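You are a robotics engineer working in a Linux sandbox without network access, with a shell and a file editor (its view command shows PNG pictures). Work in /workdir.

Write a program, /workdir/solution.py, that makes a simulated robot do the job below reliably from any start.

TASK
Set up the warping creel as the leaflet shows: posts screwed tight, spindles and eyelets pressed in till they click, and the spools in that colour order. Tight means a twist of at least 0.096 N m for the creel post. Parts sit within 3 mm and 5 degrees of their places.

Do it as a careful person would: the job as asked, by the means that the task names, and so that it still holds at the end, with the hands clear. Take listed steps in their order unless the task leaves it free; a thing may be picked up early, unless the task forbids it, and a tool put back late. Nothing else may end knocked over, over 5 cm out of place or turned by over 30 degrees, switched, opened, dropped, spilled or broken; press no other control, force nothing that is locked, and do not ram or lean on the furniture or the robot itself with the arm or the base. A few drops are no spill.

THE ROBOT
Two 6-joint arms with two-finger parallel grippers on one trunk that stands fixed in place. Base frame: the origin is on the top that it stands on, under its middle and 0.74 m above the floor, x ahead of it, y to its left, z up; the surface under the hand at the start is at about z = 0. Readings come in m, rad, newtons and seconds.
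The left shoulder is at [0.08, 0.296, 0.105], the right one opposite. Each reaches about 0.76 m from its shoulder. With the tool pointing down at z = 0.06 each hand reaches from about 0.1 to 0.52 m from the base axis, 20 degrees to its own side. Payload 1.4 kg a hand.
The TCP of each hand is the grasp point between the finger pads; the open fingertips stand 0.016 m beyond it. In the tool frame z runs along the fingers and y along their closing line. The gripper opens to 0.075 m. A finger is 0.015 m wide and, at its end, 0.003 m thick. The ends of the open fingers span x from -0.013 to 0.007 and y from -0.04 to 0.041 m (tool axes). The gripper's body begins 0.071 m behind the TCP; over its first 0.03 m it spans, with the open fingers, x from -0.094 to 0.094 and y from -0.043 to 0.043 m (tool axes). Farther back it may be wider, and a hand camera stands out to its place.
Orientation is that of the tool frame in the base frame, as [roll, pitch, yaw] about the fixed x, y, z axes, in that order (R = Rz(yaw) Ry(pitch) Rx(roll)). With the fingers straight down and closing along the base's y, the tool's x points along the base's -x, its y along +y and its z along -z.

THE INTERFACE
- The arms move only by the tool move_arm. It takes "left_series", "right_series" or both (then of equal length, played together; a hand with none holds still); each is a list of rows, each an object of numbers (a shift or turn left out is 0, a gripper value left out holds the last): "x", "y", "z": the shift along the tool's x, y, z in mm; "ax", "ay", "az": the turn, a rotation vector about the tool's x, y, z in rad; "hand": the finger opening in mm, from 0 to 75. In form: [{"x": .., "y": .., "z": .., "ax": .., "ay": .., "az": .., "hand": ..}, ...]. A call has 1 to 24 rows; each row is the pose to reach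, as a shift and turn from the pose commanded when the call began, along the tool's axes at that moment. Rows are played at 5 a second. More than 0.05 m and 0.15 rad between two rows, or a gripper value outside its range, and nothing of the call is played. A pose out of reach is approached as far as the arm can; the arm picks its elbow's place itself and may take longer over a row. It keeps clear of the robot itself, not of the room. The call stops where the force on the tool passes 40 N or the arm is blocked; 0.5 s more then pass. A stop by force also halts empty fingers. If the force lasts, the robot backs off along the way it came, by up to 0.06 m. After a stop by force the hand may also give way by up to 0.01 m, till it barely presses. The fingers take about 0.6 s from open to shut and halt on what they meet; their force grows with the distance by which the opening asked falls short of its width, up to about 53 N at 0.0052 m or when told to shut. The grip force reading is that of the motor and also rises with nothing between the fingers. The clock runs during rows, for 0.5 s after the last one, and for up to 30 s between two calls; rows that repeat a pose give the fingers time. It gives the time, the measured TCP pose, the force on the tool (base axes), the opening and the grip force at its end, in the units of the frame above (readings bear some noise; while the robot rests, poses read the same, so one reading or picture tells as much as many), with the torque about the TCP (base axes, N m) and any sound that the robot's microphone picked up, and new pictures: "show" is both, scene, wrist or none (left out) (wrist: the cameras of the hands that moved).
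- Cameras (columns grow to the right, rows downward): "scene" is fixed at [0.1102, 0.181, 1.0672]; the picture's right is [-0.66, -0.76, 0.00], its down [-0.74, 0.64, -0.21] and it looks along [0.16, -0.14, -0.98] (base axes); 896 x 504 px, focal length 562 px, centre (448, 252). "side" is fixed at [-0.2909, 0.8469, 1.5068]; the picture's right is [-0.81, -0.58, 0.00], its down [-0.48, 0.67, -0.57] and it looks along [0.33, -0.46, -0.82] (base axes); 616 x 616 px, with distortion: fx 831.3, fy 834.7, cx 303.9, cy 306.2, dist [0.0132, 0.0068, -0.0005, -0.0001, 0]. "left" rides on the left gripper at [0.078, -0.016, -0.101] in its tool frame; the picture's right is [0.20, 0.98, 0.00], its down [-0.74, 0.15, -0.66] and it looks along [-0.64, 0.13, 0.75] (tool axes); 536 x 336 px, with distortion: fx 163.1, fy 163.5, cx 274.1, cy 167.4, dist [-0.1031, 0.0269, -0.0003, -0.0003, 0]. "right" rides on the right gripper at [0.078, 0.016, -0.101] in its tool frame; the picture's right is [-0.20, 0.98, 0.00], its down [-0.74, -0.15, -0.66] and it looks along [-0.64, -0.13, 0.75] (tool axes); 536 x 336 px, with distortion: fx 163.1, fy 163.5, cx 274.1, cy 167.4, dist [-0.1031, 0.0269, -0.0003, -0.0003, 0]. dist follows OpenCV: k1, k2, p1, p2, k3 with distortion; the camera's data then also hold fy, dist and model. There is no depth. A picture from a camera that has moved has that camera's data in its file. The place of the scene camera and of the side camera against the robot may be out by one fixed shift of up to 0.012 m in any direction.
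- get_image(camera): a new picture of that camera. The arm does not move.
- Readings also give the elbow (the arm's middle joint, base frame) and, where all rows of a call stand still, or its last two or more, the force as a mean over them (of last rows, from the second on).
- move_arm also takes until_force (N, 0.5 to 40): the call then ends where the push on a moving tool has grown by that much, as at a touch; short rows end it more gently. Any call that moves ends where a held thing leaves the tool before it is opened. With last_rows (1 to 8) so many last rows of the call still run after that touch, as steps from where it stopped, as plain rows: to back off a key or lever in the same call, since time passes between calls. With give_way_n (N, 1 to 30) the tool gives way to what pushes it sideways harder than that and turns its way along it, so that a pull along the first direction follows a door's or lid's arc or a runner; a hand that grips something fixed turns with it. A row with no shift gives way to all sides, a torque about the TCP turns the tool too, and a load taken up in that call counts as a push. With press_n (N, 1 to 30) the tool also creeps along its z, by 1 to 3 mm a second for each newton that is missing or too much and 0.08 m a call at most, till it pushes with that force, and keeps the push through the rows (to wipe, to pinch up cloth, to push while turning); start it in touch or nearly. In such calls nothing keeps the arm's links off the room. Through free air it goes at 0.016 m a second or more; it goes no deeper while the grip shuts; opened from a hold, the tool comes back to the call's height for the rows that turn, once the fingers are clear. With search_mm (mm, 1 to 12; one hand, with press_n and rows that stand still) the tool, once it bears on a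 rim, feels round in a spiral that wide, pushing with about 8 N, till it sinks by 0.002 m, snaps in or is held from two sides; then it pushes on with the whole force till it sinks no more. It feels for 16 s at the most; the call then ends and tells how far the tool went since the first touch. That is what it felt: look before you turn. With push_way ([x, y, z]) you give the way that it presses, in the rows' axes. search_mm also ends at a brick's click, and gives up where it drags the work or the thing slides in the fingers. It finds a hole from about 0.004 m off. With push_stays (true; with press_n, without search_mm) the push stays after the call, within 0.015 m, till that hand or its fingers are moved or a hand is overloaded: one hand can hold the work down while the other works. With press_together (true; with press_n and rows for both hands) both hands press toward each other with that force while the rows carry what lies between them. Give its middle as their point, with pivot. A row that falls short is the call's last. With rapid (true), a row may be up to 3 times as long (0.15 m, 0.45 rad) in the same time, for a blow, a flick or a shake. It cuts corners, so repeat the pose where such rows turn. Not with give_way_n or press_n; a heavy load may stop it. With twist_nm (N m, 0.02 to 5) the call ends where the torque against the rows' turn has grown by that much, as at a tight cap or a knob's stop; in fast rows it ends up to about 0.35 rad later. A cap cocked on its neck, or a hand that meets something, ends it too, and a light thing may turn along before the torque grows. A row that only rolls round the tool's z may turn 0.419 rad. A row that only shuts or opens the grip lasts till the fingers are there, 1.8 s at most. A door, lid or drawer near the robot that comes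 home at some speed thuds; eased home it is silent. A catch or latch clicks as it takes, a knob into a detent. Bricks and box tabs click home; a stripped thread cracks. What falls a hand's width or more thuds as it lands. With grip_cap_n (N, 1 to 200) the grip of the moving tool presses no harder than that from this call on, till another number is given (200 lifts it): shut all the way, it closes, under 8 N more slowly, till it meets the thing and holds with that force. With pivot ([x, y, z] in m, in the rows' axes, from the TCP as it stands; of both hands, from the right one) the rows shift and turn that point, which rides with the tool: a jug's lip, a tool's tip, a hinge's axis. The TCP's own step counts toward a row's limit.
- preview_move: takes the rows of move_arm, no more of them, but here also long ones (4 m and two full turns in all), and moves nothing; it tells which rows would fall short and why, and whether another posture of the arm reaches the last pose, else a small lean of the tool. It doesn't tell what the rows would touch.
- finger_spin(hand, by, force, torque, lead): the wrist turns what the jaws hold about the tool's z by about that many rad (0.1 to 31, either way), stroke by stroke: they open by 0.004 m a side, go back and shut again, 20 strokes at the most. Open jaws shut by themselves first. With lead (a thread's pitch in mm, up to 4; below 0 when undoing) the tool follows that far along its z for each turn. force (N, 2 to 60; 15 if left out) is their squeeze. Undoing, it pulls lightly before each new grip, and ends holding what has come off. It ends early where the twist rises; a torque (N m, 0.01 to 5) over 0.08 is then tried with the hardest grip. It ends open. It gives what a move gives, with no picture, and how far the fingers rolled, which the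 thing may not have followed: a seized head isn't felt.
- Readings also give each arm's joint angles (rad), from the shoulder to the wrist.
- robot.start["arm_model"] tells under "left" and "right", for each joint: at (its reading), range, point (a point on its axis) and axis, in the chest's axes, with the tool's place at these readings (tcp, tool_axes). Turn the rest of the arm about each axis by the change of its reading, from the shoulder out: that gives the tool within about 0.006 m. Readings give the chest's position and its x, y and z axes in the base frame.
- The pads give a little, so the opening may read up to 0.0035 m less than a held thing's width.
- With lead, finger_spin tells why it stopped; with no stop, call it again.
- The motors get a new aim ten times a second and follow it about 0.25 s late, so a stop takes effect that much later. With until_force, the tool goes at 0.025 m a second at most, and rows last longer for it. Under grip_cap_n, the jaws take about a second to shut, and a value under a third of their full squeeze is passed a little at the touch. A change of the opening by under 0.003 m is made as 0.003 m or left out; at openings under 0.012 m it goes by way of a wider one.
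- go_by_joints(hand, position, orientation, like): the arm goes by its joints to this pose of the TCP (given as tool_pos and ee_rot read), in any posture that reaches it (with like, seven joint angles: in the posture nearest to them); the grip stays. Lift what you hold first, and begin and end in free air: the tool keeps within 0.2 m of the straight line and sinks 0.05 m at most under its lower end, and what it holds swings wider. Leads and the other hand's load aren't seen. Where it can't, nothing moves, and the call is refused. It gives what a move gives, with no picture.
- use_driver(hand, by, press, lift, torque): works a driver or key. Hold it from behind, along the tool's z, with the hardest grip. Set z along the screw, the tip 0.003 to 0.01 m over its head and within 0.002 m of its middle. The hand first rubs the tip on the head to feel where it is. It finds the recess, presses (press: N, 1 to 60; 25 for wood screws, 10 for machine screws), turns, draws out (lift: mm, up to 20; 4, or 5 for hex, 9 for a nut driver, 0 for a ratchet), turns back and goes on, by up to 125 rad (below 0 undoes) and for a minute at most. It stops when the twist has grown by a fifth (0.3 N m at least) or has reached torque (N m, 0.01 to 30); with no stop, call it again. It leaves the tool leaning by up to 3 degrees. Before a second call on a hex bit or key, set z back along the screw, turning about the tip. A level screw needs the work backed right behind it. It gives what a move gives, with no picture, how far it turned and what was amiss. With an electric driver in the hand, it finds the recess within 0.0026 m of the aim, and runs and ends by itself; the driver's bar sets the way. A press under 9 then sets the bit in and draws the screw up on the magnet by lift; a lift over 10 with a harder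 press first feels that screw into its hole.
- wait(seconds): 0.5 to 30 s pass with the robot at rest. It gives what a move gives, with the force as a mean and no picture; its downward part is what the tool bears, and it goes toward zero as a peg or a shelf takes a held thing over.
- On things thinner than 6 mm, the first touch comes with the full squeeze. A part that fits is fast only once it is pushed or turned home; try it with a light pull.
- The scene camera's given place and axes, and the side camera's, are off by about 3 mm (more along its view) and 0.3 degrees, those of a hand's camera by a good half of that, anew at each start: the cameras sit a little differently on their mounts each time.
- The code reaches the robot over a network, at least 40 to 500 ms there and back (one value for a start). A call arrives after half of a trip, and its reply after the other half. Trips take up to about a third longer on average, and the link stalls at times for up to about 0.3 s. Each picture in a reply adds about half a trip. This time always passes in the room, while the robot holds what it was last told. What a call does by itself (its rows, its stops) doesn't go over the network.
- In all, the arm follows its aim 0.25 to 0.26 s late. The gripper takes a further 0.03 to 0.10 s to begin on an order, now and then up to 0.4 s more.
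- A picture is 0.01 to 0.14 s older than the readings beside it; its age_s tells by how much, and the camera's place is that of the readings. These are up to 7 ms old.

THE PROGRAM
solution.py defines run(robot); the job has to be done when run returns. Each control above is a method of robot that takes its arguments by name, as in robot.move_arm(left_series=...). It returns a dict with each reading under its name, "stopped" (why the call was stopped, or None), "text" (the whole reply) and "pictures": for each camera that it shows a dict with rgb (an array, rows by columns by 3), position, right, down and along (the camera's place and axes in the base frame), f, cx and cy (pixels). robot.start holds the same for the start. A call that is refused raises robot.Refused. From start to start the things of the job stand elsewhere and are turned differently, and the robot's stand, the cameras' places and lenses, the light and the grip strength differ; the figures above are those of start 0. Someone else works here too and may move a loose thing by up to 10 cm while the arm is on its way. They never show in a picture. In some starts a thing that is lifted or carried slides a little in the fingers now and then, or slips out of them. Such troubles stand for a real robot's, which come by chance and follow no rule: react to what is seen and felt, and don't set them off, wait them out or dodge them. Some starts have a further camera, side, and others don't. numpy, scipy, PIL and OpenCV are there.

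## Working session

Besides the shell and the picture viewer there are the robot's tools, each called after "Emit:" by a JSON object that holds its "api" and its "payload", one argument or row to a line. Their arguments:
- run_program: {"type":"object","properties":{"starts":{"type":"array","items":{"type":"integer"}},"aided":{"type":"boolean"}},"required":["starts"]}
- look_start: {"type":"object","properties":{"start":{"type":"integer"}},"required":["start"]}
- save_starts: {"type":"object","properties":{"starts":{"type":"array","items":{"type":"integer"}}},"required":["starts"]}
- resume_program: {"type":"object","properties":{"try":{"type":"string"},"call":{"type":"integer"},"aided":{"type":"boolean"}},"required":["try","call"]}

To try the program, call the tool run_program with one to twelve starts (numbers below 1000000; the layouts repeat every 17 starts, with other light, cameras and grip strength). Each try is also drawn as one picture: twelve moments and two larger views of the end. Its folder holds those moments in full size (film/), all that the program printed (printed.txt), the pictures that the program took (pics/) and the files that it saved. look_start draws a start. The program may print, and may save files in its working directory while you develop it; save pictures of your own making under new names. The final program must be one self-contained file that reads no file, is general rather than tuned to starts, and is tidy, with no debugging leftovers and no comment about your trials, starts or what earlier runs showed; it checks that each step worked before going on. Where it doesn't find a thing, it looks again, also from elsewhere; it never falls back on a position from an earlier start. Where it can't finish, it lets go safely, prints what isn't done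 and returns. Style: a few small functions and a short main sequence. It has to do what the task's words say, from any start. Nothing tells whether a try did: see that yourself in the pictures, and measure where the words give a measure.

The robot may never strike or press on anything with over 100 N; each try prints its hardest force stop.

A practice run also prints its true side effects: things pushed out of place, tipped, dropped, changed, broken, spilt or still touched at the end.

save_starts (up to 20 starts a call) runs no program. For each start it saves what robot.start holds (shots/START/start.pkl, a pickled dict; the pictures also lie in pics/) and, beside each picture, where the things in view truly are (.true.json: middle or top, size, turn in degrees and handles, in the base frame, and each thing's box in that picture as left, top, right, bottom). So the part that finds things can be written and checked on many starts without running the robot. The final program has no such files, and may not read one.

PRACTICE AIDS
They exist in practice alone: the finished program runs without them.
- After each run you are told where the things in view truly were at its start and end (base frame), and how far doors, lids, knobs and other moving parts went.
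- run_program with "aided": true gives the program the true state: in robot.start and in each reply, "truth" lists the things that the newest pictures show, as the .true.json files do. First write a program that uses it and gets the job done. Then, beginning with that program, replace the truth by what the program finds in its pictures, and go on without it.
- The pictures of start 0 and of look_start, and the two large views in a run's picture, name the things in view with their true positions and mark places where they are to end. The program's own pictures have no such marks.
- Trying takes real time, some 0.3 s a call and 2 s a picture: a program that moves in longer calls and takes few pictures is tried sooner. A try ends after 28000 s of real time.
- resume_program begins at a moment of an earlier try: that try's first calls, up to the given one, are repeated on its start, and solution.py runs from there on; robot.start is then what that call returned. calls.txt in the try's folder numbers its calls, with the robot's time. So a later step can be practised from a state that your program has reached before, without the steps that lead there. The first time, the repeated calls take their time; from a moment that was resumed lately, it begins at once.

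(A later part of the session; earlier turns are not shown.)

```bash
cd /workdir; cat src/a_geo.py src/b_shape.py
```

```text
import itertools
from collections import namedtuple
from functools import cached_property

import cv2
import numpy as np
from scipy.sparse.csgraph import dijkstra
from scipy.spatial.transform import Rotation

# ---------------------------------------------------------------- geometry and kinematics

X, Y, Z = np.eye(3)
MM, DEG = 0.001, np.pi / 180
inv, norm = np.linalg.inv, np.linalg.norm


def log(*words):  # dev
    log.out(*words)  # dev
log.out = print  # dev


def unit(v):
    return v / np.maximum(norm(v, axis=-1, keepdims=True), 1e-12)


def pose(shift=(0, 0, 0), turn=(0, 0, 0)):
    """4x4 pose(s) from shift(s) and rotation vector(s)."""
    shift, turn = np.broadcast_arrays(np.asarray(shift, float), np.asarray(turn, float))
    out = np.zeros(shift.shape[:-1] + (4, 4))
    out[..., :3, :3] = Rotation.from_rotvec(turn.reshape(-1, 3).copy()).as_matrix().reshape(out[..., :3, :3].shape)
    out[..., :3, 3], out[..., 3, 3] = shift, 1
    return out


def frame(origin, x, z):
    """Pose with this z axis and its x axis as near to x as can be."""
    z = unit(np.asarray(z, float))
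    y = unit(np.cross(z, x))
    return np.vstack([np.column_stack([np.cross(y, z), y, z, origin]), [0, 0, 0, 1]])


def twist(m):
    """Shift and rotation vector of a pose."""
    return np.r_[m[:3, 3], Rotation.from_matrix(m[:3, :3]).as_rotvec()]


def apply(m, points):
    return np.asarray(points, float) @ np.swapaxes(m[..., :3, :3], -1, -2) + (m[..., None, :3, 3] if m.ndim > 2 else m[:3, 3])


def about_z(angles):
    return pose((0, 0, 0), Z * np.asarray(angles)[..., None])


def heading(angle):
    return np.stack([np.cos(angle), np.sin(angle), np.zeros_like(angle)], -1)


SHOULDER = {'left': np.array([0.06, 0.3, 0.105]), 'right': np.array([0.06, -0.3, 0.105])}
AXES = np.array([Z, Y, Y, Y, -Z, X])
LINKS = np.array([[0, 0, 0], [0.02, 0, 0], [0, 0, 0.264], [0.245, 0, 0.06], [0.074, 0, 0], [0, 0, 0]])
TOOL = frame([0.1663, 0, -0.044], -Z, X)
LOW = np.array([-2.5, -1.536, -1.536, -1.536, -1.536, -2.059])
HIGH = np.array([2.5, 2.059, 1.45, 1.536, 1.536, 2.059])


def link_frames(q, side):
    """Frames of the six links and of the tool at joint angles q (..., 6)."""
    q = np.asarray(q, float)
    m, out = pose(SHOULDER[side]), []
    for i in range(6):
        m = m @ pose(LINKS[i], q[..., i, None] * AXES[i])
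        out.append(m)
    return out + [m @ TOOL]


def forward(q, side):
    return link_frames(q, side)[-1]


def inverse(m, side):
    """Joint angles (elbow up) for tool pose(s) m; NaN where out of reach."""
    x, z = m[..., :3, 0], m[..., :3, 2]
    wrist = m[..., :3, 3] + TOOL[2, 3] * x - TOOL[0, 3] * z - SHOULDER[side]
    yaw = np.arctan2(wrist[..., 1], wrist[..., 0])
    c, s = np.cos(yaw), np.sin(yaw)
    pitch = np.arctan2(-z[..., 2], z[..., 0] * c + z[..., 1] * s)
    out = np.hypot(wrist[..., 0], wrist[..., 1]) - LINKS[1, 0] - LINKS[4, 0] * np.cos(pitch)
    up = wrist[..., 2] + LINKS[4, 0] * np.sin(pitch)
    a, b, d = norm(LINKS[2]), norm(LINKS[3]), np.hypot(out, up)
    with np.errstate(invalid='ignore'):
        shoulder = np.arctan2(out, up) - np.arccos((a * a + d * d - b * b) / (2 * a * d))
        elbow = np.arccos((d * d - a * a - b * b) / (2 * a * b)) - np.arctan2(LINKS[3, 0], LINKS[3, 2])
    top = np.stack([np.sin(pitch) * c, np.sin(pitch) * s, np.cos(pitch)], -1)
    return np.stack([yaw, shoulder, elbow, (pitch - shoulder - elbow + np.pi) % (2 * np.pi) - np.pi,
                     np.arcsin(np.clip(z[..., 0] * s - z[..., 1] * c, -1, 1)),
                     np.arctan2(-(np.cross(top, x) * z).sum(-1), -(top * x).sum(-1))], -1)


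def joint_room(q):
    """Angle left to the nearest joint limit; negative if beyond it or out of reach."""
    return np.nan_to_num(np.minimum(q - LOW, HIGH - q).min(-1), nan=-1)
from a_geo import *

# ---------------------------------------------------------------- shapes of the things

PALETTE = {'table': (70, 95, 75), 'cherry': (172, 98, 55), 'birch': (178, 152, 108), 'china': (215, 205, 195),
           'label': (205, 192, 165), 'hole': (40, 25, 15), 'blue': (35, 68, 140), 'white': (195, 180, 145),
           'red': (160, 35, 25), 'yellow': (205, 150, 20), 'steel': (105, 100, 92), 'unknown': (0, 0, 0)}
COLOUR = {name: i for i, name in enumerate(PALETTE)}
ROW = (0.099, 0.033, -0.033, -0.099)
POST_ROW = (0.142, -0.142)
BASE_TOP, POST_HEIGHT, RAIL_HEIGHT, TRAY_FLOOR = 0.034, 0.149, 0.02, 0.008


class Shape:
    """Solid boxes and rods (about the z axis), with the edges that show in a picture."""

    def __init__(self, colour, spacing=4 * MM, steel_below=-np.inf):
        self.colour, self.spacing, self.seen, self.steel_below = COLOUR[colour], spacing, colour != 'unknown', steel_below
        self.boxes, self.rods, self.edges = [], [], np.zeros((0, 13))

    def edge(self, points, tangent, face_a, face_b, mark=-1):
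        rows = np.hstack(np.broadcast_arrays(points, tangent, face_a, face_b))
        self.edges = np.vstack([self.edges, np.c_[rows, np.full(len(rows), mark)]])

    def line(self, a, b, face_a, face_b, mark=-1):
        n = max(2, int(norm(b - a) / self.spacing))
        self.edge(a + (b - a) * ((np.arange(n) + 0.5) / n)[:, None], unit(b - a), face_a, face_b, mark)

    def outline(self, lo, hi, z, mark=-1, side=0):
        corners = np.array([[lo[0], lo[1], z], [hi[0], lo[1], z], [hi[0], hi[1], z], [lo[0], hi[1], z]])
        for a, b in zip(corners, np.roll(corners, -1, 0)):
            outward = np.cross(unit(b - a), Z)
            self.line(a, b, outward if side else Z, side * Z if side else Z, mark)
        return corners

    def box(self, lo, hi, solid=True, seen=True):
        if solid:
            self.boxes.append(np.array([lo, hi], float))
        if seen:
            self.outline(lo, hi, hi[2], side=1)
            for corner in self.outline(lo, hi, lo[2], side=-1):
                sign = np.sign(corner - np.add(lo, hi) / 2)
                self.line(corner, corner + Z * (hi[2] - lo[2]), X * sign, Y * sign)
        return self

    def circle(self, centre, radius, side=0, mark=-1):
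        n = int(np.clip(4 * np.pi * radius / self.spacing, 12, 28))
        out = np.array([heading(a) for a in np.arange(n) * 2 * np.pi / n])
        self.edge(centre + radius * out, np.cross(Z, out), out if side else Z, side * Z if side else Z, mark)

    def rod(self, z0, z1, radius, bevel=0.0):
        self.rods.append(np.array([z0, z1, radius, bevel]))
        self.circle(z0 * Z, radius - bevel, side=-1)
        self.circle(z1 * Z, radius - bevel, side=1)
        return self

    def holes(self, places, z, radius):
        for x, y in places:
            self.circle(np.array([x, y, z - 0.3 * MM]), radius, mark=COLOUR['hole'])
        return self

    def flanks(self, eye):
        """Edge points where the rods turn away from an eye at this place."""
        rows = [self.edges[:0]]
        for z0, z1, radius, bevel in self.rods:
            n = max(2, int((z1 - z0) / self.spacing))
            heights = np.interp((np.arange(n) + 0.5) / n, [0, 1], [z0 + bevel, z1 - bevel])
            swing = np.arccos(min(1, radius / max(np.hypot(eye[0], eye[1]), 1e-9)))
            for sign in (1, -1):
                out = heading(np.arctan2(eye[1], eye[0]) + sign * swing)
                rows.append(np.c_[radius * out + heights[:, None] * Z,
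                                  np.tile(np.r_[Z, unit(eye * [1, 1, 0]), out, -1], (n, 1))])
        return np.vstack(rows)

    def edges_from(self, eye):
        """Edge points that face an eye at this place: point, tangent, two face normals and mark."""
        rows = np.vstack([self.edges, self.flanks(eye)])
        sight = unit(eye - rows[:, :3])
        return rows[np.maximum((sight * rows[:, 6:9]).sum(1), (sight * rows[:, 9:12]).sum(1)) > 0.12]

    @cached_property
    def sketch(self):
        """A few points of the outline as seen from along x; each tangent is as long as the piece that it stands for."""
        rows = np.vstack([self.edges, self.flanks(9 * X)])
        if self.rods:
            rows = rows[self.distance(rows[:, :3] + MM * (rows[:, 6:9] + rows[:, 9:12])) > 0]
            rows[:, 3:6] *= np.where(rows[:, 5:6] == 0, np.hypot(rows[:, :1], rows[:, 1:2]).clip(0, 0.02) * 0.3 / self.spacing, 1)
        every = len(rows) // 70 + 1
        rows[:, 3:6] *= every * self.spacing
        return rows[::every]

    @cached_property
    def core(self):
        """A few points well inside the rods."""
        return np.array([Z * (z0 + share * (z1 - z0)) + 0.55 * radius * heading(8 * share + i)
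                         for i, (z0, z1, radius, _) in enumerate(self.rods) for share in (0.2, 0.5, 0.8)])

    def distance(self, p):
        """Signed distance of points from the solid."""
        best = np.full(p.shape[:-1], 9.0)
        for lo, hi in self.boxes:
            d = np.maximum(lo - p, p - hi)
            best = np.minimum(best, norm(np.maximum(d, 0), axis=-1) + np.minimum(d.max(-1), 0))
        for z0, z1, radius, _ in self.rods:
            a, b = np.hypot(p[..., 0], p[..., 1]) - radius, np.maximum(z0 - p[..., 2], p[..., 2] - z1)
            best = np.minimum(best, np.hypot(np.maximum(a, 0), np.maximum(b, 0)) + np.minimum(np.maximum(a, b), 0))
        return best

    def entry(self, eye, rays, skin=0.0):
        """How far rays from an eye run till they enter the solid less its skin; inf if they miss."""
        best = np.full(len(rays), np.inf)
        rays = np.where(np.abs(rays) < 1e-9, 1e-9, rays)
        for lo, hi in self.boxes:
            a, b = (lo + skin - eye) / rays, (hi - skin - eye) / rays
            near, far = np.minimum(a, b).max(1), np.maximum(a, b).min(1)
            best = np.where((near < far) & (near > 0), np.minimum(best, near), best)
        for z0, z1, radius, bevel in self.rods:
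            flat = rays[:, 0] ** 2 + rays[:, 1] ** 2
            middle = -(rays[:, :2] @ eye[:2]) / flat
            square = middle ** 2 - (eye[:2] @ eye[:2] - (radius - skin - bevel * (skin > 0)) ** 2) / flat
            half = np.sqrt(np.maximum(square, 0))
            a, b = (z0 + skin - eye[2]) / rays[:, 2], (z1 - skin - eye[2]) / rays[:, 2]
            near, far = np.maximum(middle - half, np.minimum(a, b)), np.minimum(middle + half, np.maximum(a, b))
            best = np.where((near < far) & (near > 0), np.minimum(best, near), best)
        return best

    @cached_property
    def balls(self):
        """Balls (x, y, z, radius) that roughly fill the solid."""
        balls = [(*point, 0) for point in self.edges[::2, :3]]
        for z0, z1, radius, _ in self.rods:
            if z1 - z0 > 2 * radius:
                balls += [(0, 0, z, radius) for z in np.linspace(z0 + radius, z1 - radius, int((z1 - z0) / radius))]
        return np.array(balls)

    @cached_property
    def bounds(self):
        return np.array([f(np.vstack(self.boxes + [[[-r, -r, a], [r, r, b]] for a, b, r, _ in self.rods]), 0)
                         for f in (np.min, np.max)])


def tray_shape(half_length, block, holes, hole_radius):
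    shape, (a, b), rim, top = Shape('birch', 6 * MM), (half_length, 0.11), 0.005, 0.012
    shape.box((-a, -b, 0), (a, b, top), solid=False).box((-a, -b, 0), (a, b, TRAY_FLOOR), seen=False)
    for lo, hi in (((-a, -b), (rim - a, b)), ((a - rim, -b), (a, b)), ((-a, -b), (a, rim - b)), ((-a, b - rim), (a, b))):
        shape.box((*lo, 0), (*hi, top), seen=False)
    return shape.box(*block).holes(holes, block[1][2], hole_radius)


def base_shape():
    shape = Shape('cherry', 5 * MM).box((-0.06, -0.16, 0), (0.06, 0.16, BASE_TOP))
    return shape.holes([(0, y) for y in ROW], BASE_TOP, 0.004).holes([(0, y) for y in POST_ROW], BASE_TOP, 0.0034)


def label_shape():
    shape, lo, hi = Shape('label', 5 * MM), (-0.0548, -0.04, BASE_TOP), (-0.0366, 0.04, BASE_TOP + 0.0008)
    shape.box(lo, hi, seen=False).outline(lo, hi, hi[2])
    return shape


def leaflet_shape():
    shape = Shape('label', 12 * MM)
    shape.box((0, -0.21, 0), (0.002, 0.21, 0.297), seen=False)
    for left, right, low, high in ((0.21, -0.21, 0, 0.297), (0.1008, -0.1008, 0.138, 0.2666), (-0.1046, -0.196, 0.046, 0.08)):
        corners = np.array([(0, left, low), (0, right, low), (0, right, high), (0, left, high)])
        for a, b in zip(corners, np.roll(corners, -1, 0)):
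            shape.line(a, b, -X, -X)
    return shape


SPINDLE_PLACES = tuple((x, y) for x in (-0.115, -0.045) for y in (0, -0.07))
EYELET_PLACES = tuple((-0.105, y) for y in (-0.069, -0.023, 0.023, 0.069))
SHAPES = {
    'base': base_shape(),
    'label': label_shape(),
    'spindle board': tray_shape(0.165, ((-0.14, -0.092, TRAY_FLOOR), (0.07, 0.022, 0.028)), SPINDLE_PLACES, 0.0043),
    'spool board': tray_shape(0.14, ((-0.125, -0.09, TRAY_FLOOR), (-0.085, 0.09, 0.026)), EYELET_PLACES, 0.0065),
    'rail': Shape('cherry').box((-0.156, -0.015, 0), (0.156, 0.015, RAIL_HEIGHT))
                           .holes([(x, 0) for x in ROW], RAIL_HEIGHT, 0.0059),
    'post': Shape('cherry', steel_below=-0.0011).rod(-0.011, -0.001, 0.003).rod(-0.001, POST_HEIGHT, 0.0099).rod(POST_HEIGHT, 0.161, 0.0045),
    'spindle': Shape('birch', 3 * MM).rod(-0.017, 0, 0.004).rod(0, 0.005, 0.014).rod(0.005, 0.093, 0.006),
    'eyelet': Shape('china', 2 * MM).rod(-0.014, 0, 0.006).rod(0, 0.012, 0.0095),
    'leaflet': leaflet_shape(),
    'wall': Shape('unknown').box((0.11, -1, 0), (0.5, 1, 1), seen=False),
    'unseen': Shape('unknown').box((0.2, -1, 0), (1, 1, 0.2), seen=False).box((0.48, -1, 0), (1, 1, 0.3), seen=False)
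                              .box((0.58, -1, 0), (1, 1, 1), seen=False),
    'mast': Shape('unknown').rod(0, 0.045, 0.075).rod(0, 1, 0.045),
    'foot': Shape('unknown').box((-0.042, -0.107, 0), (0.042, 0.107, 0.033), seen=False).rod(0, 0.05, 0.044).rod(0.05, 0.165, 0.057),
    **{colour: Shape(colour).rod(0, 0.072, 0.023, 0.002).holes([(0, 0)], 0.072, 0.007)
       for colour in ('blue', 'white', 'red', 'yellow')},
}


def finger_balls():
    """Balls (x, y, z, radius) that fill one finger, y counted from its pad."""
    balls, z = [], 0.0135
    while z > -0.066:
        radius = np.interp(z, [-0.06, 0.015], [0.0115, 0.0017])
        lo = np.interp(z, [-0.066, -0.05, -0.035, 0.015], [-0.096, -0.07, -0.052, -0.009]) + radius
        hi = 0.006 - radius
        balls += [(x, radius + 0.055 * (0.015 - z), z, radius) for x in np.linspace(lo, hi, 2 + int((hi - lo) / (1.6 * radius + MM)))]
        z -= 1.3 * radius + MM
    return np.array(balls)


FINGER = finger_balls()
PALM = np.array([(x, y, -0.083, 0.012) for x in np.linspace(-0.086, -0.004, 5) for y in np.linspace(-0.038, 0.038, 5)]
                + [(x, y, -0.072, 0.011) for x in (-0.008, -0.04, -0.07) for y in np.linspace(-0.03, 0.03, 4)]
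                + [(-0.044, 0, z, 0.032) for z in (-0.11, -0.135, -0.16)] + [(-0.08, 0, -0.11, 0.022)]
                + [(x, 0, -0.123 + 0.13 * x, 0.013) for x in np.linspace(-0.005, 0.065, 5)])
LINK_BALLS = {1: np.array([(0, 0, z, 0.045) for z in np.linspace(0.08, 0.264, 4)]),
              2: np.array([(0.245 * t, 0, 0.06, 0.04) for t in np.linspace(0, 1, 6)]),
              3: np.array([(0.035, 0, 0.03, 0.045), (0.074, 0, 0.06, 0.04), (0.074, 0, 0, 0.036)])}


def hand_balls(side, opening):
    finger = FINGER + [0, opening / 2, 0, 0]
    return np.vstack([finger, finger * [1, -1, 1, 1], PALM, [0.086, -0.017 if side == 'left' else 0.017, -0.11, 0.018]])
```

```bash
cd /workdir; cat src/h_skill.py src/i_main.py
```

```text
from g_look import *

# ---------------------------------------------------------------- handling the parts

NEAR, HOOK_TILT, PATIENCE = 5 * MM, 14 * DEG, 2400
EASED_GRIP, TURNING_GRIP, TIGHT, THREAD_TURNS, PUSHES = 1, 28, 0.11, 4.4, (8, 14, 19, 24, 28, 32, 35)


class Seat:
    """The place of a part on the part in another seat."""

    def __init__(self, kind, on, place, turn=0.0, part=None):
        self.kind, self.on, self.local, self.part, self.done = kind, on, pose(place, Z * turn), part, False

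    def at(self, height=0.0):
        return self.on.part.pose @ self.local @ pose(Z * height)


def has_hold(arm, grip):
    """Whether the fingers stand as far apart as they do with this grip."""
    return abs(arm.opening - grip.width + 1.3 * MM) < 2.7 * MM


def loosen(arm, share=1.0):
    """Allow that the held thing may have slid between the pads."""
    arm.world.doubt(arm.held, share * SLIDE, arm.hand.pose)


def jog(fixture, size):
    """Allow that a fixture may have been pushed by about size mm."""
    fixture.world.forget(fixture, 1, size * spread(1, 1, 0, 0, 0, 0.3))


def reach_for(shop, thing, grasp):
    """Put the open fingers round a thing, drawing back while they come to rest beside the mark; gives the last view."""
    arm, drift = turn_of(grasp.arm), np.zeros(3)
    start = stand_off(arm, thing.pose @ grasp.turn @ grasp.hold, grasp.opening)
    need(set_opening(arm, grasp.opening) and travel(arm, arm.posture(start)), 'there is no way to the ' + thing.kind)
    for attempt in range(3):
        view = shop.look(arm)
        need(min(other.trust for other in shop.loose()) > LOST, 'things have moved')
        mark = thing.pose @ grasp.turn @ grasp.hold
        need(arm.move(pose(-drift) @ mark, 7 * MM), 'the hand stopped short of the ' + thing.kind)
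        miss = (arm.hand.pose - mark)[:3, 3]
        log('   reached', miss / MM, arm.force)
        if norm(miss) < (3.5 + attempt) * MM and miss[2] < 3.5 * MM:
            return view
        drift = np.clip(drift + 0.6 * miss, -4 * MM, 4 * MM)
        arm.move(start)
    raise Snag('the fingers do not get round the ' + thing.kind)


def disturbed(before, after):
    """Whether a fixture that one view showed clearly is no longer at its place in the next."""
    tallies = [np.c_[tally, after.tally[thing]] for thing, tally in before.tally.items() if thing.kind in FIXTURES]
    return any(expected.min() > 25 and 0.45 * (shown / expected)[0] > max((shown / expected)[1], 0.18) for expected, shown in tallies)


def take(shop, thing, grasp):
    """Pick a thing up and lift it clear."""
    arm, before = grasp.arm, reach_for(shop, thing, grasp)
    arm.grip(0, grasp.grip.force)
    grips = [grasp.grip] + [GRIPS[thing.kind], *MAKESHIFTS.get(thing.kind, [])] * (grasp.grip is not GRIPS[thing.kind])
    thing.grip = next((grip for grip in grips if has_hold(arm, grip)), grasp.grip)
    hand = arm.hand.pose
    miss = twist(inv(hand) @ thing.pose @ grasp.turn @ grasp.hold)
    log('   gripped %.1f' % (arm.opening / MM), miss / spread(*[1] * 6))
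    for kind in FIXTURES[1:]:
        jog(shop[kind], 0.3)
    if arm.opening < 7 * MM:
        shop.phantoms.append((thing.shape, middle(thing)))
    need(has_hold(arm, thing.grip), 'the fingers missed the ' + thing.kind)
    thing.place(hand @ pose(miss[:3] * (X + Z), miss[3:] * Y) @ inv(grasp.hold), spread(1.2, 0.4, 1.2, 0.5, 3, 0.5), arm.hand, hand)
    arm.held = thing
    need(arm.move(pose(Z * LIFT) @ hand, 5 * MM) and has_hold(arm, thing.grip), 'the %s did not come up' % thing.kind)
    if disturbed(before, shop.look(arm)):
        arm.move(hand, 5 * MM)
        let_go(arm, thing.pose, spread(3, 3, 2, 3, 3, 3))
        raise Snag('the tray came up with the ' + thing.kind)


def let_go(arm, where, sigma, parent=None):
    """Open the fingers, with the thing coming to rest at a pose, and draw the hand back."""
    thing = arm.held
    arm.grip(thing.grip.width + 0.7 * thing.grip.spare)
    arm.held = None
    thing.place(where, sigma, parent)
    arm.world.look(arm)
    arm.move(stand_off(arm, arm.hand.pose, arm.opening), 7 * MM)


def put_down(shop, arm, places):
    """Put the held thing down at the easiest of these resting places, from just above it if the fingers need the room."""
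    thing = arm.held
    for drop in (0, 5 * MM, 12 * MM):
        merit, turns = rate_at_rest(arm, thing, thing.grip, pose(drop * Z) @ places, inv(thing.local)[None], least=-2 * MM)
        order = np.argsort(5 * norm(places[:, :3, 3] - thing.pose[:3, 3], axis=1) - merit[:, 0])[:min(np.isfinite(merit).sum(), 5)]
        for place in places[order] @ turns[order, 0]:
            if travel(arm, arm.posture(pose(Z * (drop + 0.02)) @ place @ inv(thing.local))):
                shop.look(arm)
                need(arm.move(pose(drop * Z) @ place @ inv(thing.local), 5 * MM), 'the %s was not put down' % thing.kind)
                return let_go(arm, pose((thing.pose - place)[:3, 3] * [1, 1, 0]) @ place, spread(2, 2, 2, 2, 2, 2))
    raise Snag('there is no way to put the %s down' % thing.kind)


class Fitting:
    """Guides the part in an arm's fingers into its seat, while the other hand's camera watches from the side."""

    def __init__(self, arm, seat):
        self.arm, self.seat, self.part, self.grip, self.shop = arm, seat, arm.held, arm.held.grip, arm.world
        merit, turns = rate_at_seat(arm, self.part, seat, inv(self.part.local)[None], least=-2 * MM)
        need(np.isfinite(merit[0]), 'the %s is held awry' % seat.kind)
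        self.turn, tips = turns[0], np.outer(POST_ROW, X) if seat.kind == 'rail' else [Z * self.part.shape.bounds[0, 2]]
        self.tips = np.array(sorted(tips, key=lambda tip: norm(apply(self.part.local, tip))))
        self.aims = np.tile(Z * (self.grip.entry + HOVER), (len(tips), 1))
        self.misses, self.lean = [[] for _ in tips], np.zeros(3)

    def homes(self):
        return apply(self.seat.at() @ self.turn, self.tips)

    def offsets(self):
        """Where each tip of the part is against its home."""
        return apply(self.part.pose, self.tips) - self.homes()

    def drifts(self):
        """How far each tip is wont to end beside its aim."""
        return np.array([sum(misses, np.zeros(3)) / (len(misses) + 0.5) for misses in self.misses])

    def tool(self):
        """The tool pose that puts the tips at their aims."""
        centre, aims = self.homes().mean(0), self.aims - self.drifts()
        levers = self.homes() - centre
        turn = self.lean + np.cross(levers, aims).sum(0) / (np.square(levers).sum() + 1e-9)
        return pose(centre + aims.mean(0), turn) @ pose(-centre) @ self.seat.at() @ self.turn @ inv(self.part.local)

    def check(self, moved):
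        need(moved and has_hold(self.arm, self.grip), 'the %s met something' % self.seat.kind)

    def go(self, k, height, step):
        self.aims[k, 2] = height
        self.check(self.arm.move(self.tool(), step))

    def watch(self, k):
        """Bring the other hand's camera to where it sees a tip well, from another side than before."""
        other, ring = self.arm.other, 7 * MM * heading(np.arange(4) * np.pi / 2)
        points = apply(self.part.pose, self.tips[k]) + np.vstack([0 * Z, ring, ring + 8 * MM * Z, 0.03 * Z, 0.06 * Z])
        eyes = [arm.camera.pose[:3, 3] for arm in (self.arm, other)][:1 + bool(self.misses[k])]
        any(travel(other, q) for q in viewpoints(other, points, (0.16, 0.38), eyes, sideways=True)[:6])

    def look(self, share):
        loosen(self.arm, share)
        views = [self.shop.look(arm) for arm in self.shop.arms]
        if share == 1 and self.seat.kind in ('post', 'spindle'):
            slide_into_place(self.part, views)
        need(self.part.trust > LOST, 'the %s is not to be seen in the hand' % self.seat.kind)

    def approach(self, k, aside):
        """Bring a tip to a point just over its hole."""
        self.aims[k] = Z * (self.grip.entry + NEAR) + aside
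        for _ in range(4):
            if norm((self.offsets() - self.aims)[k] * [1, 1, 0.3]) < 1.2 * MM:
                return
            self.check(self.arm.move(self.tool(), 3 * MM) if k else self.arm.creep(self.tool()))
            log('     near', self.offsets()[k] / MM)
            self.misses[k].append((self.offsets() - self.aims + self.drifts())[k].clip(-5 * MM, 5 * MM))

    def sinks(self, k):
        """Lower a tip into its hole; tells whether it went along, by the arm's readings and then by the pictures."""
        for depth in (5 * MM, min(self.grip.entry - self.grip.release + MM, 11 * MM)):
            self.go(k, self.grip.entry - depth, 3 * MM)
            log('     sink %.0f' % (depth / MM), self.offsets()[k] / MM, self.arm.force)
            if self.offsets()[k, 2] > self.grip.entry - 1.2 * MM - 0.3 * depth:
                return False
        self.look(0.3)
        log('     seen', self.offsets()[k] / MM)
        return self.offsets()[k, 2] < self.grip.entry - 4 * MM and norm(self.offsets()[k, :2]) < 4 * MM

    def enter(self, k):
        """Get one tip into its hole, trying again a little aside while it lands on the rim."""
        entry = self.grip.entry
        for attempt in range(13):
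            if attempt % 6 == 0:
                self.watch(k)
            self.look(0.3 if attempt % 3 else 1)
            log('   hover', k, attempt, self.offsets()[k] / MM, 'in hand', twist(self.part.local) / spread(*[1] * 6))
            self.approach(k, heading(2.4 * attempt) * np.clip(0.35 * (attempt - 3), 0, 2.5) * MM)
            if attempt:
                if self.sinks(k):
                    return
                self.go(k, entry + HOVER, 6 * MM)
                jog(self.shop.base, 0.2)
        raise Snag('the %s does not go in' % self.seat.kind)

    def lower(self):
        if self.offsets()[:, 2].max() > self.grip.release + 0.02:
            park(self.arm.other)
        self.go(slice(None), self.grip.release - MM, 5 * MM)
        log('   down', self.offsets().ravel() / MM, self.arm.force)
        need((self.offsets()[:, 2] < self.grip.entry - 2.5 * MM).all(), 'the %s sticks' % self.seat.kind)

    def run(self):
        need(any(travel(self.arm, self.arm.posture(pose(Z * more) @ self.tool())) for more in (0.01, 0)),
             'there is no way to the seat of the ' + self.seat.kind)
        for k in range(len(self.tips)):
            self.enter(k)
        self.lower()
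        self.seat.part = self.part
        jog(self.shop.base, 0.3)
        let_go(self.arm, self.seat.at(self.grip.release - MM), spread(0.3, 0.3, 2, 0.5, 0.5, 0), self.seat.on.part)
        self.shop.look(self.arm.other)
        log('   seated', twist(inv(self.seat.at()) @ self.part.pose) / spread(*[1] * 6), self.part.trust)
        need(self.part.trust > LOST, 'the %s did not stay in its seat' % self.seat.kind)


class Hooking(Fitting):
    """Fits a stubby peg whose place in the fingers is vague: it is drawn tilted over its hole till its low edge catches."""

    def aim(self, way, along, aside, height):
        """Aim at the pose in which the peg leans toward a level way; the rest is in mm from the hole's mouth."""
        self.lean = HOOK_TILT * np.cross(Z, way)
        self.aims[0] = (along * way + aside * np.cross(Z, way) + height * Z) * MM + self.grip.entry * Z
        return self.tool()

    def ways(self):
        """Level ways toward which the arm has room to tilt the peg, the best first."""
        closing = self.arm.hand.pose[:3, 1]
        ways = heading(np.arctan2(closing[1], closing[0]) + np.arange(8) * np.pi / 4)
        q = self.arm.posture(np.array([[self.aim(way, along, 0, height) for along, height in ((0, -6), (-9, 6), (7, 0))] for way in ways]))
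        gaps = clearance(self.arm, np.nan_to_num(q[:, 0]), alone=True)
        merit = 20 * np.minimum(room(q).min(1), 0.12) + np.minimum(gaps / MM, 2) - np.abs(ways @ closing)
        return ways[np.argsort(-merit)[:np.sum((room(q).min(1) > 0.02) & (gaps > -2 * MM))]]

    def depth(self):
        return self.grip.entry - self.offsets()[0, 2]

    def catches(self, way, aside):
        """Draw the peg along a line over the hole, from the flat beside it; tells whether it dropped."""
        across = np.cross(Z, way)
        for along, height in ((-9, 5), (-9, -8), (-5, -8), (-2, -8), (1, -8), (4, -8), (7, -8)):
            if not self.arm.move(self.aim(way, along, aside, height), 3 * MM):
                return False
            log('     hook', self.offsets()[0] @ np.c_[way, across] / MM, '%.1f' % (self.depth() / MM))
            if along == -9:
                self.flat = self.depth()
            if self.depth() > min(self.flat + 2.5 * MM, 6 * MM):
                return True
            if along in (-9, 4):
                self.misses[0].append(across * np.clip((self.offsets() - self.aims + self.drifts())[0] @ across, -4 * MM, 4 * MM))
        return self.depth() > 3 * MM

    def sunk(self):
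        return self.depth() > min(self.flat + 6.5 * MM, 7.5 * MM)

    def rights(self):
        """Let the caught peg swing in an eased grip while its head is brought over the hole; tells whether it went deep."""
        self.misses, self.aims = [[]], self.offsets()
        self.go(0, self.aims[0, 2] - MM, 2 * MM)
        self.arm.grip(0, EASED_GRIP)
        closing = unit(self.arm.hand.pose[:3, 1] * [1, 1, 0])
        over = closing * (self.offsets()[0] @ closing)
        log('     eased', self.offsets()[0] / MM, self.arm.force, '%.1f' % (self.arm.opening / MM))
        for aside in (0, 3, -3, 0):
            if not self.sunk():
                self.lean, self.aims[0] = np.zeros(3), over + aside * MM * np.cross(closing, Z)
                self.go(0, self.grip.release - 3 * MM, 2 * MM)
                log('     sink', self.offsets()[0] / MM, self.arm.force)
        return self.sunk() and norm(self.offsets()[0, :2]) < 8 * MM

    def enter(self, k):
        for turn in range(2):
            self.watch(k)
            self.look(1)
            log('   hover', k, turn, self.offsets()[k] / MM, 'in hand', twist(self.part.local) / spread(*[1] * 6))
            for way in self.ways()[:turn + 1][-1:]:
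                for aside in (0, 2.3, -2.3, 4.5, -4.5):
                    if self.catches(way, aside) and self.rights():
                        return
                    self.aims = self.offsets()
                    self.go(k, self.grip.entry + 8 * MM, 5 * MM)
                    self.arm.grip(0, self.grip.force)
                    jog(self.shop.base, 0.2)
        raise Snag('the %s does not go in' % self.seat.kind)

    def lower(self):
        """A peg that has sunk is let go however deep it gets: pulling it back would lift the rail."""
        self.aims = self.offsets() * [1, 1, 0] + Z * (self.grip.release - 2 * MM)
        self.arm.move(self.tool(), 2 * MM)
        log('   down', self.offsets().ravel() / MM, self.arm.force)


def drag(arm, q):
    """Play a stroke; gives the mean torque that the wrist bore in it."""
    torques = []
    for part in np.array_split(q[1:], 2):
        need(arm.play(part, rest=0) or 'left the tool' in arm.reply['text'], 'the post could not be turned')
        torques += [STIFFNESS[5] * arm.strain[5], arm.reply[arm.side + '_wrist_torque'][2]]
    return np.mean(torques)


def screw(shop, seat):
    """Turn a post stroke by stroke till the fingers, with a squeeze that twists well enough, twice slip on it."""
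    post = seat.part
    arm, hold = turning_hold(post)
    q = stroke(turn_of(arm), post, hold)
    need(len(q) > 6 and set_opening(arm, 0.04) and travel(arm, arm.posture(stand_off(arm, arm.tool(q[0]), 0.04))),
         'there is no way to turn the post')
    shop.look(arm)
    need(post.trust > LOST and arm.move(arm.tool(stroke(arm, post, hold)[0]), 7 * MM), 'the post is not within reach')
    turned, slips = 0, 0
    while (slips < 2 or turned < THREAD_TURNS) and turned < 2 * THREAD_TURNS:
        q = stroke(arm, post, hold)
        need(arm.play(q[:1]) and arm.grip(0, TURNING_GRIP) and has_hold(arm, post.grip), 'the fingers missed the post')
        torque = drag(arm, q)
        arm.grip(0.036)
        torque += drag(arm, q[::-1])
        turned, slips = turned + (len(q) - 1) * 6.5 / 360, (slips + 1) * (torque > TIGHT)
        jog(shop.base, 2.5 if slips else 0.5)
        shop.forget(post, 1, spread(0, 0, 0.6, 0, 0, 0))
        shop.look(arm)
        log('   stroke %.2f torque %.2f' % (turned, torque), twist(inv(seat.at()) @ post.pose) / spread(*[1] * 6))
    arm.move(stand_off(arm, arm.hand.pose, arm.opening), 7 * MM)
    need(slips >= 2, 'the post does not tighten')


def press(shop, seat):
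    """Bear down on a part with the shut fingertips, ever harder, till it clicks."""
    part = seat.part
    top = Z * part.shape.bounds[1, 2]
    options = sorted((option for arm in shop.arms for option in push_poses(arm, apply(part.pose, top))), key=lambda o: o[0])
    for _, arm, tool in options[:5]:
        if set_opening(turn_of(arm), 0) and travel(arm, arm.posture(pose(apply(part.pose, top) + 0.014 * Z) @ tool)):
            break
    else:
        raise Snag('there is no way to press the ' + seat.kind)
    for height in (5 * MM, -2 * MM):
        shop.look(arm)
        need(part.trust > LOST and arm.move(pose(apply(part.pose, top) + height * Z) @ tool, 3 * MM), 'the %s is not within reach' % seat.kind)
    q, clicks = arm.q, arm.clicks
    give = yielding(arm, q, apply(part.pose, top))
    log('   press', arm.side, 'lean %.0f' % (np.arccos(-tool[2, 2]) / DEG), give * 30 / DEG)
    for force in PUSHES:
        if not arm.steer([forward(np.clip(q + force * give, LOW + 0.003, HIGH - 0.003), arm.side)] * 2) or arm.clicks > clicks:
            break
        log('    push', force, arm.force, (arm.q - q) / DEG)
    arm.steer([forward(q + share * force * give, arm.side) for share in (0.6, 0.3, 0, 0)])
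    arm.move(pose(apply(part.pose, top) + 0.014 * Z) @ tool, 5 * MM)
    jog(shop.base, 1)
    shop.look(arm)
    need(arm.clicks > clicks, 'the %s did not click' % seat.kind)


def bring(shop, seat):
    """Fetch a part and set it into its seat; if no one grasp will do for that, put it down in between."""
    for _ in range(4):
        thing = fetch(shop, seat.kind)
        grasp, rest = plan(thing, seat)
        need(grasp, 'the %s cannot be grasped' % seat.kind)
        log(' ', seat.kind, middle(thing) / MM, grasp.arm.side, 'merit %.1f' % grasp.merit, twist(grasp.hold) / spread(*[1] * 6), 'rest' if rest is not None else '')
        take(shop, thing, grasp)
        if rest is None:
            return (Hooking if seat.kind == 'eyelet' else Fitting)(grasp.arm, seat).run()
        put_down(shop, grasp.arm, rest[None])
        thing.tries = -1
    raise Snag('the %s cannot be brought to its seat' % seat.kind)


def lift_out(arm):
    """Raise the held thing straight up till it is clear of everything, or as far as the arm can."""
    tools = pose(Z * np.arange(0.02, 0.125, 0.01)[:, None]) @ arm.hand.pose
    tools = tools[np.cumprod(joint_room(arm.posture(tools)) > 0.01) > 0]
    if len(tools):
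        arm.move(tools[np.minimum(clearance(arm, arm.posture(tools), load=load_of(arm), alone=True), 0.02).argmax()], 5 * MM)


def free_hands(shop):
    """Get both hands empty and clear of things."""
    for arm in shop.arms:
        thing = arm.held
        if thing and has_hold(arm, thing.grip):
            lift_out(turn_of(arm))
            put_down(shop, arm, resting_places(thing))
        elif thing:
            thing.place(thing.pose, np.zeros(6))
            arm.held, thing.trust = None, 2 * LOST
        if clearance(arm, arm.q[None]) < 0.01:
            arm.grip(min(arm.opening + 0.008, 0.075))
            arm.move(stand_off(arm, arm.hand.pose, arm.opening), 7 * MM)


def recover(shop, seat):
    """After a snag, empty the hands and find again what has left its place."""
    free_hands(shop)
    if seat.part and seat.part.trust < LOST:
        seat.part.place(seat.part.pose, np.zeros(6))
        seat.part.trust, seat.part = 2 * LOST, None
    catch_up(shop, [])


def mount(shop, seat):
    """Fill a seat and make its part fast, with fresh tries after snags."""
    deadline = shop.clock() + PATIENCE
    for attempt in itertools.count():
        try:
            if attempt:
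                recover(shop, seat)
            if seat.part is None:
                bring(shop, seat)
            if seat.kind in FASTENING:
                FASTENING[seat.kind](shop, seat)
            seat.part.place(seat.at(), spread(0.2, 0.2, 0.3, 0.15, 0.15, 0), seat.on.part)
            seat.done = True
            return
        except (Snag, ValueError, shop.robot.Refused) as snag:
            log('SNAG', snag, '' if isinstance(snag, Snag) else __import__('traceback').format_exc())
            need(attempt < 15 and shop.clock() < deadline, str(snag))
            for arm in shop.arms:
                arm.shunned.append(arm.q)


FASTENING = {'post': screw, 'spindle': press, 'eyelet': press}


def seats_of(base, colours):
    """The seats of the creel, in the order of the leaflet."""
    base = Seat('base', None, (0, 0, 0), part=base)
    posts = [Seat('post', base, (0, y, BASE_TOP)) for y in POST_ROW]
    spindles = [Seat('spindle', base, (0, y, BASE_TOP)) for y in ROW]
    spools = [Seat(colour, spindle, (0, 0, 0.005)) for colour, spindle in zip(colours, spindles)]
    rail = Seat('rail', base, (0, 0, BASE_TOP + POST_HEIGHT), 90 * DEG)
    return [*posts, *spindles, *spools, rail, *(Seat('eyelet', rail, (x, 0, RAIL_HEIGHT)) for x in ROW)]


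def clear_hands(shop):
    """Put down what is still held and fold both arms away."""
    try:
        free_hands(shop)
    except Snag as snag:
        print('A hand is not free, as %s.' % snag)
    for arm in shop.arms * 2:
        park(arm)
from h_skill import *

# ---------------------------------------------------------------- the job


def run(robot):
    shop, seats = Shop(robot), []
    try:
        seats = seats_of(shop.base, survey(shop))
        for seat in seats:
            mount(shop, seat)
        print('The creel is set up.')
    except (Snag, ValueError, robot.Refused) as snag:
        print('Not finished, as %s. Still to be mounted: %s.' % (snag, ', '.join(s.kind for s in seats if not s.done) or 'all parts'))
    finally:
        clear_hands(shop)
```

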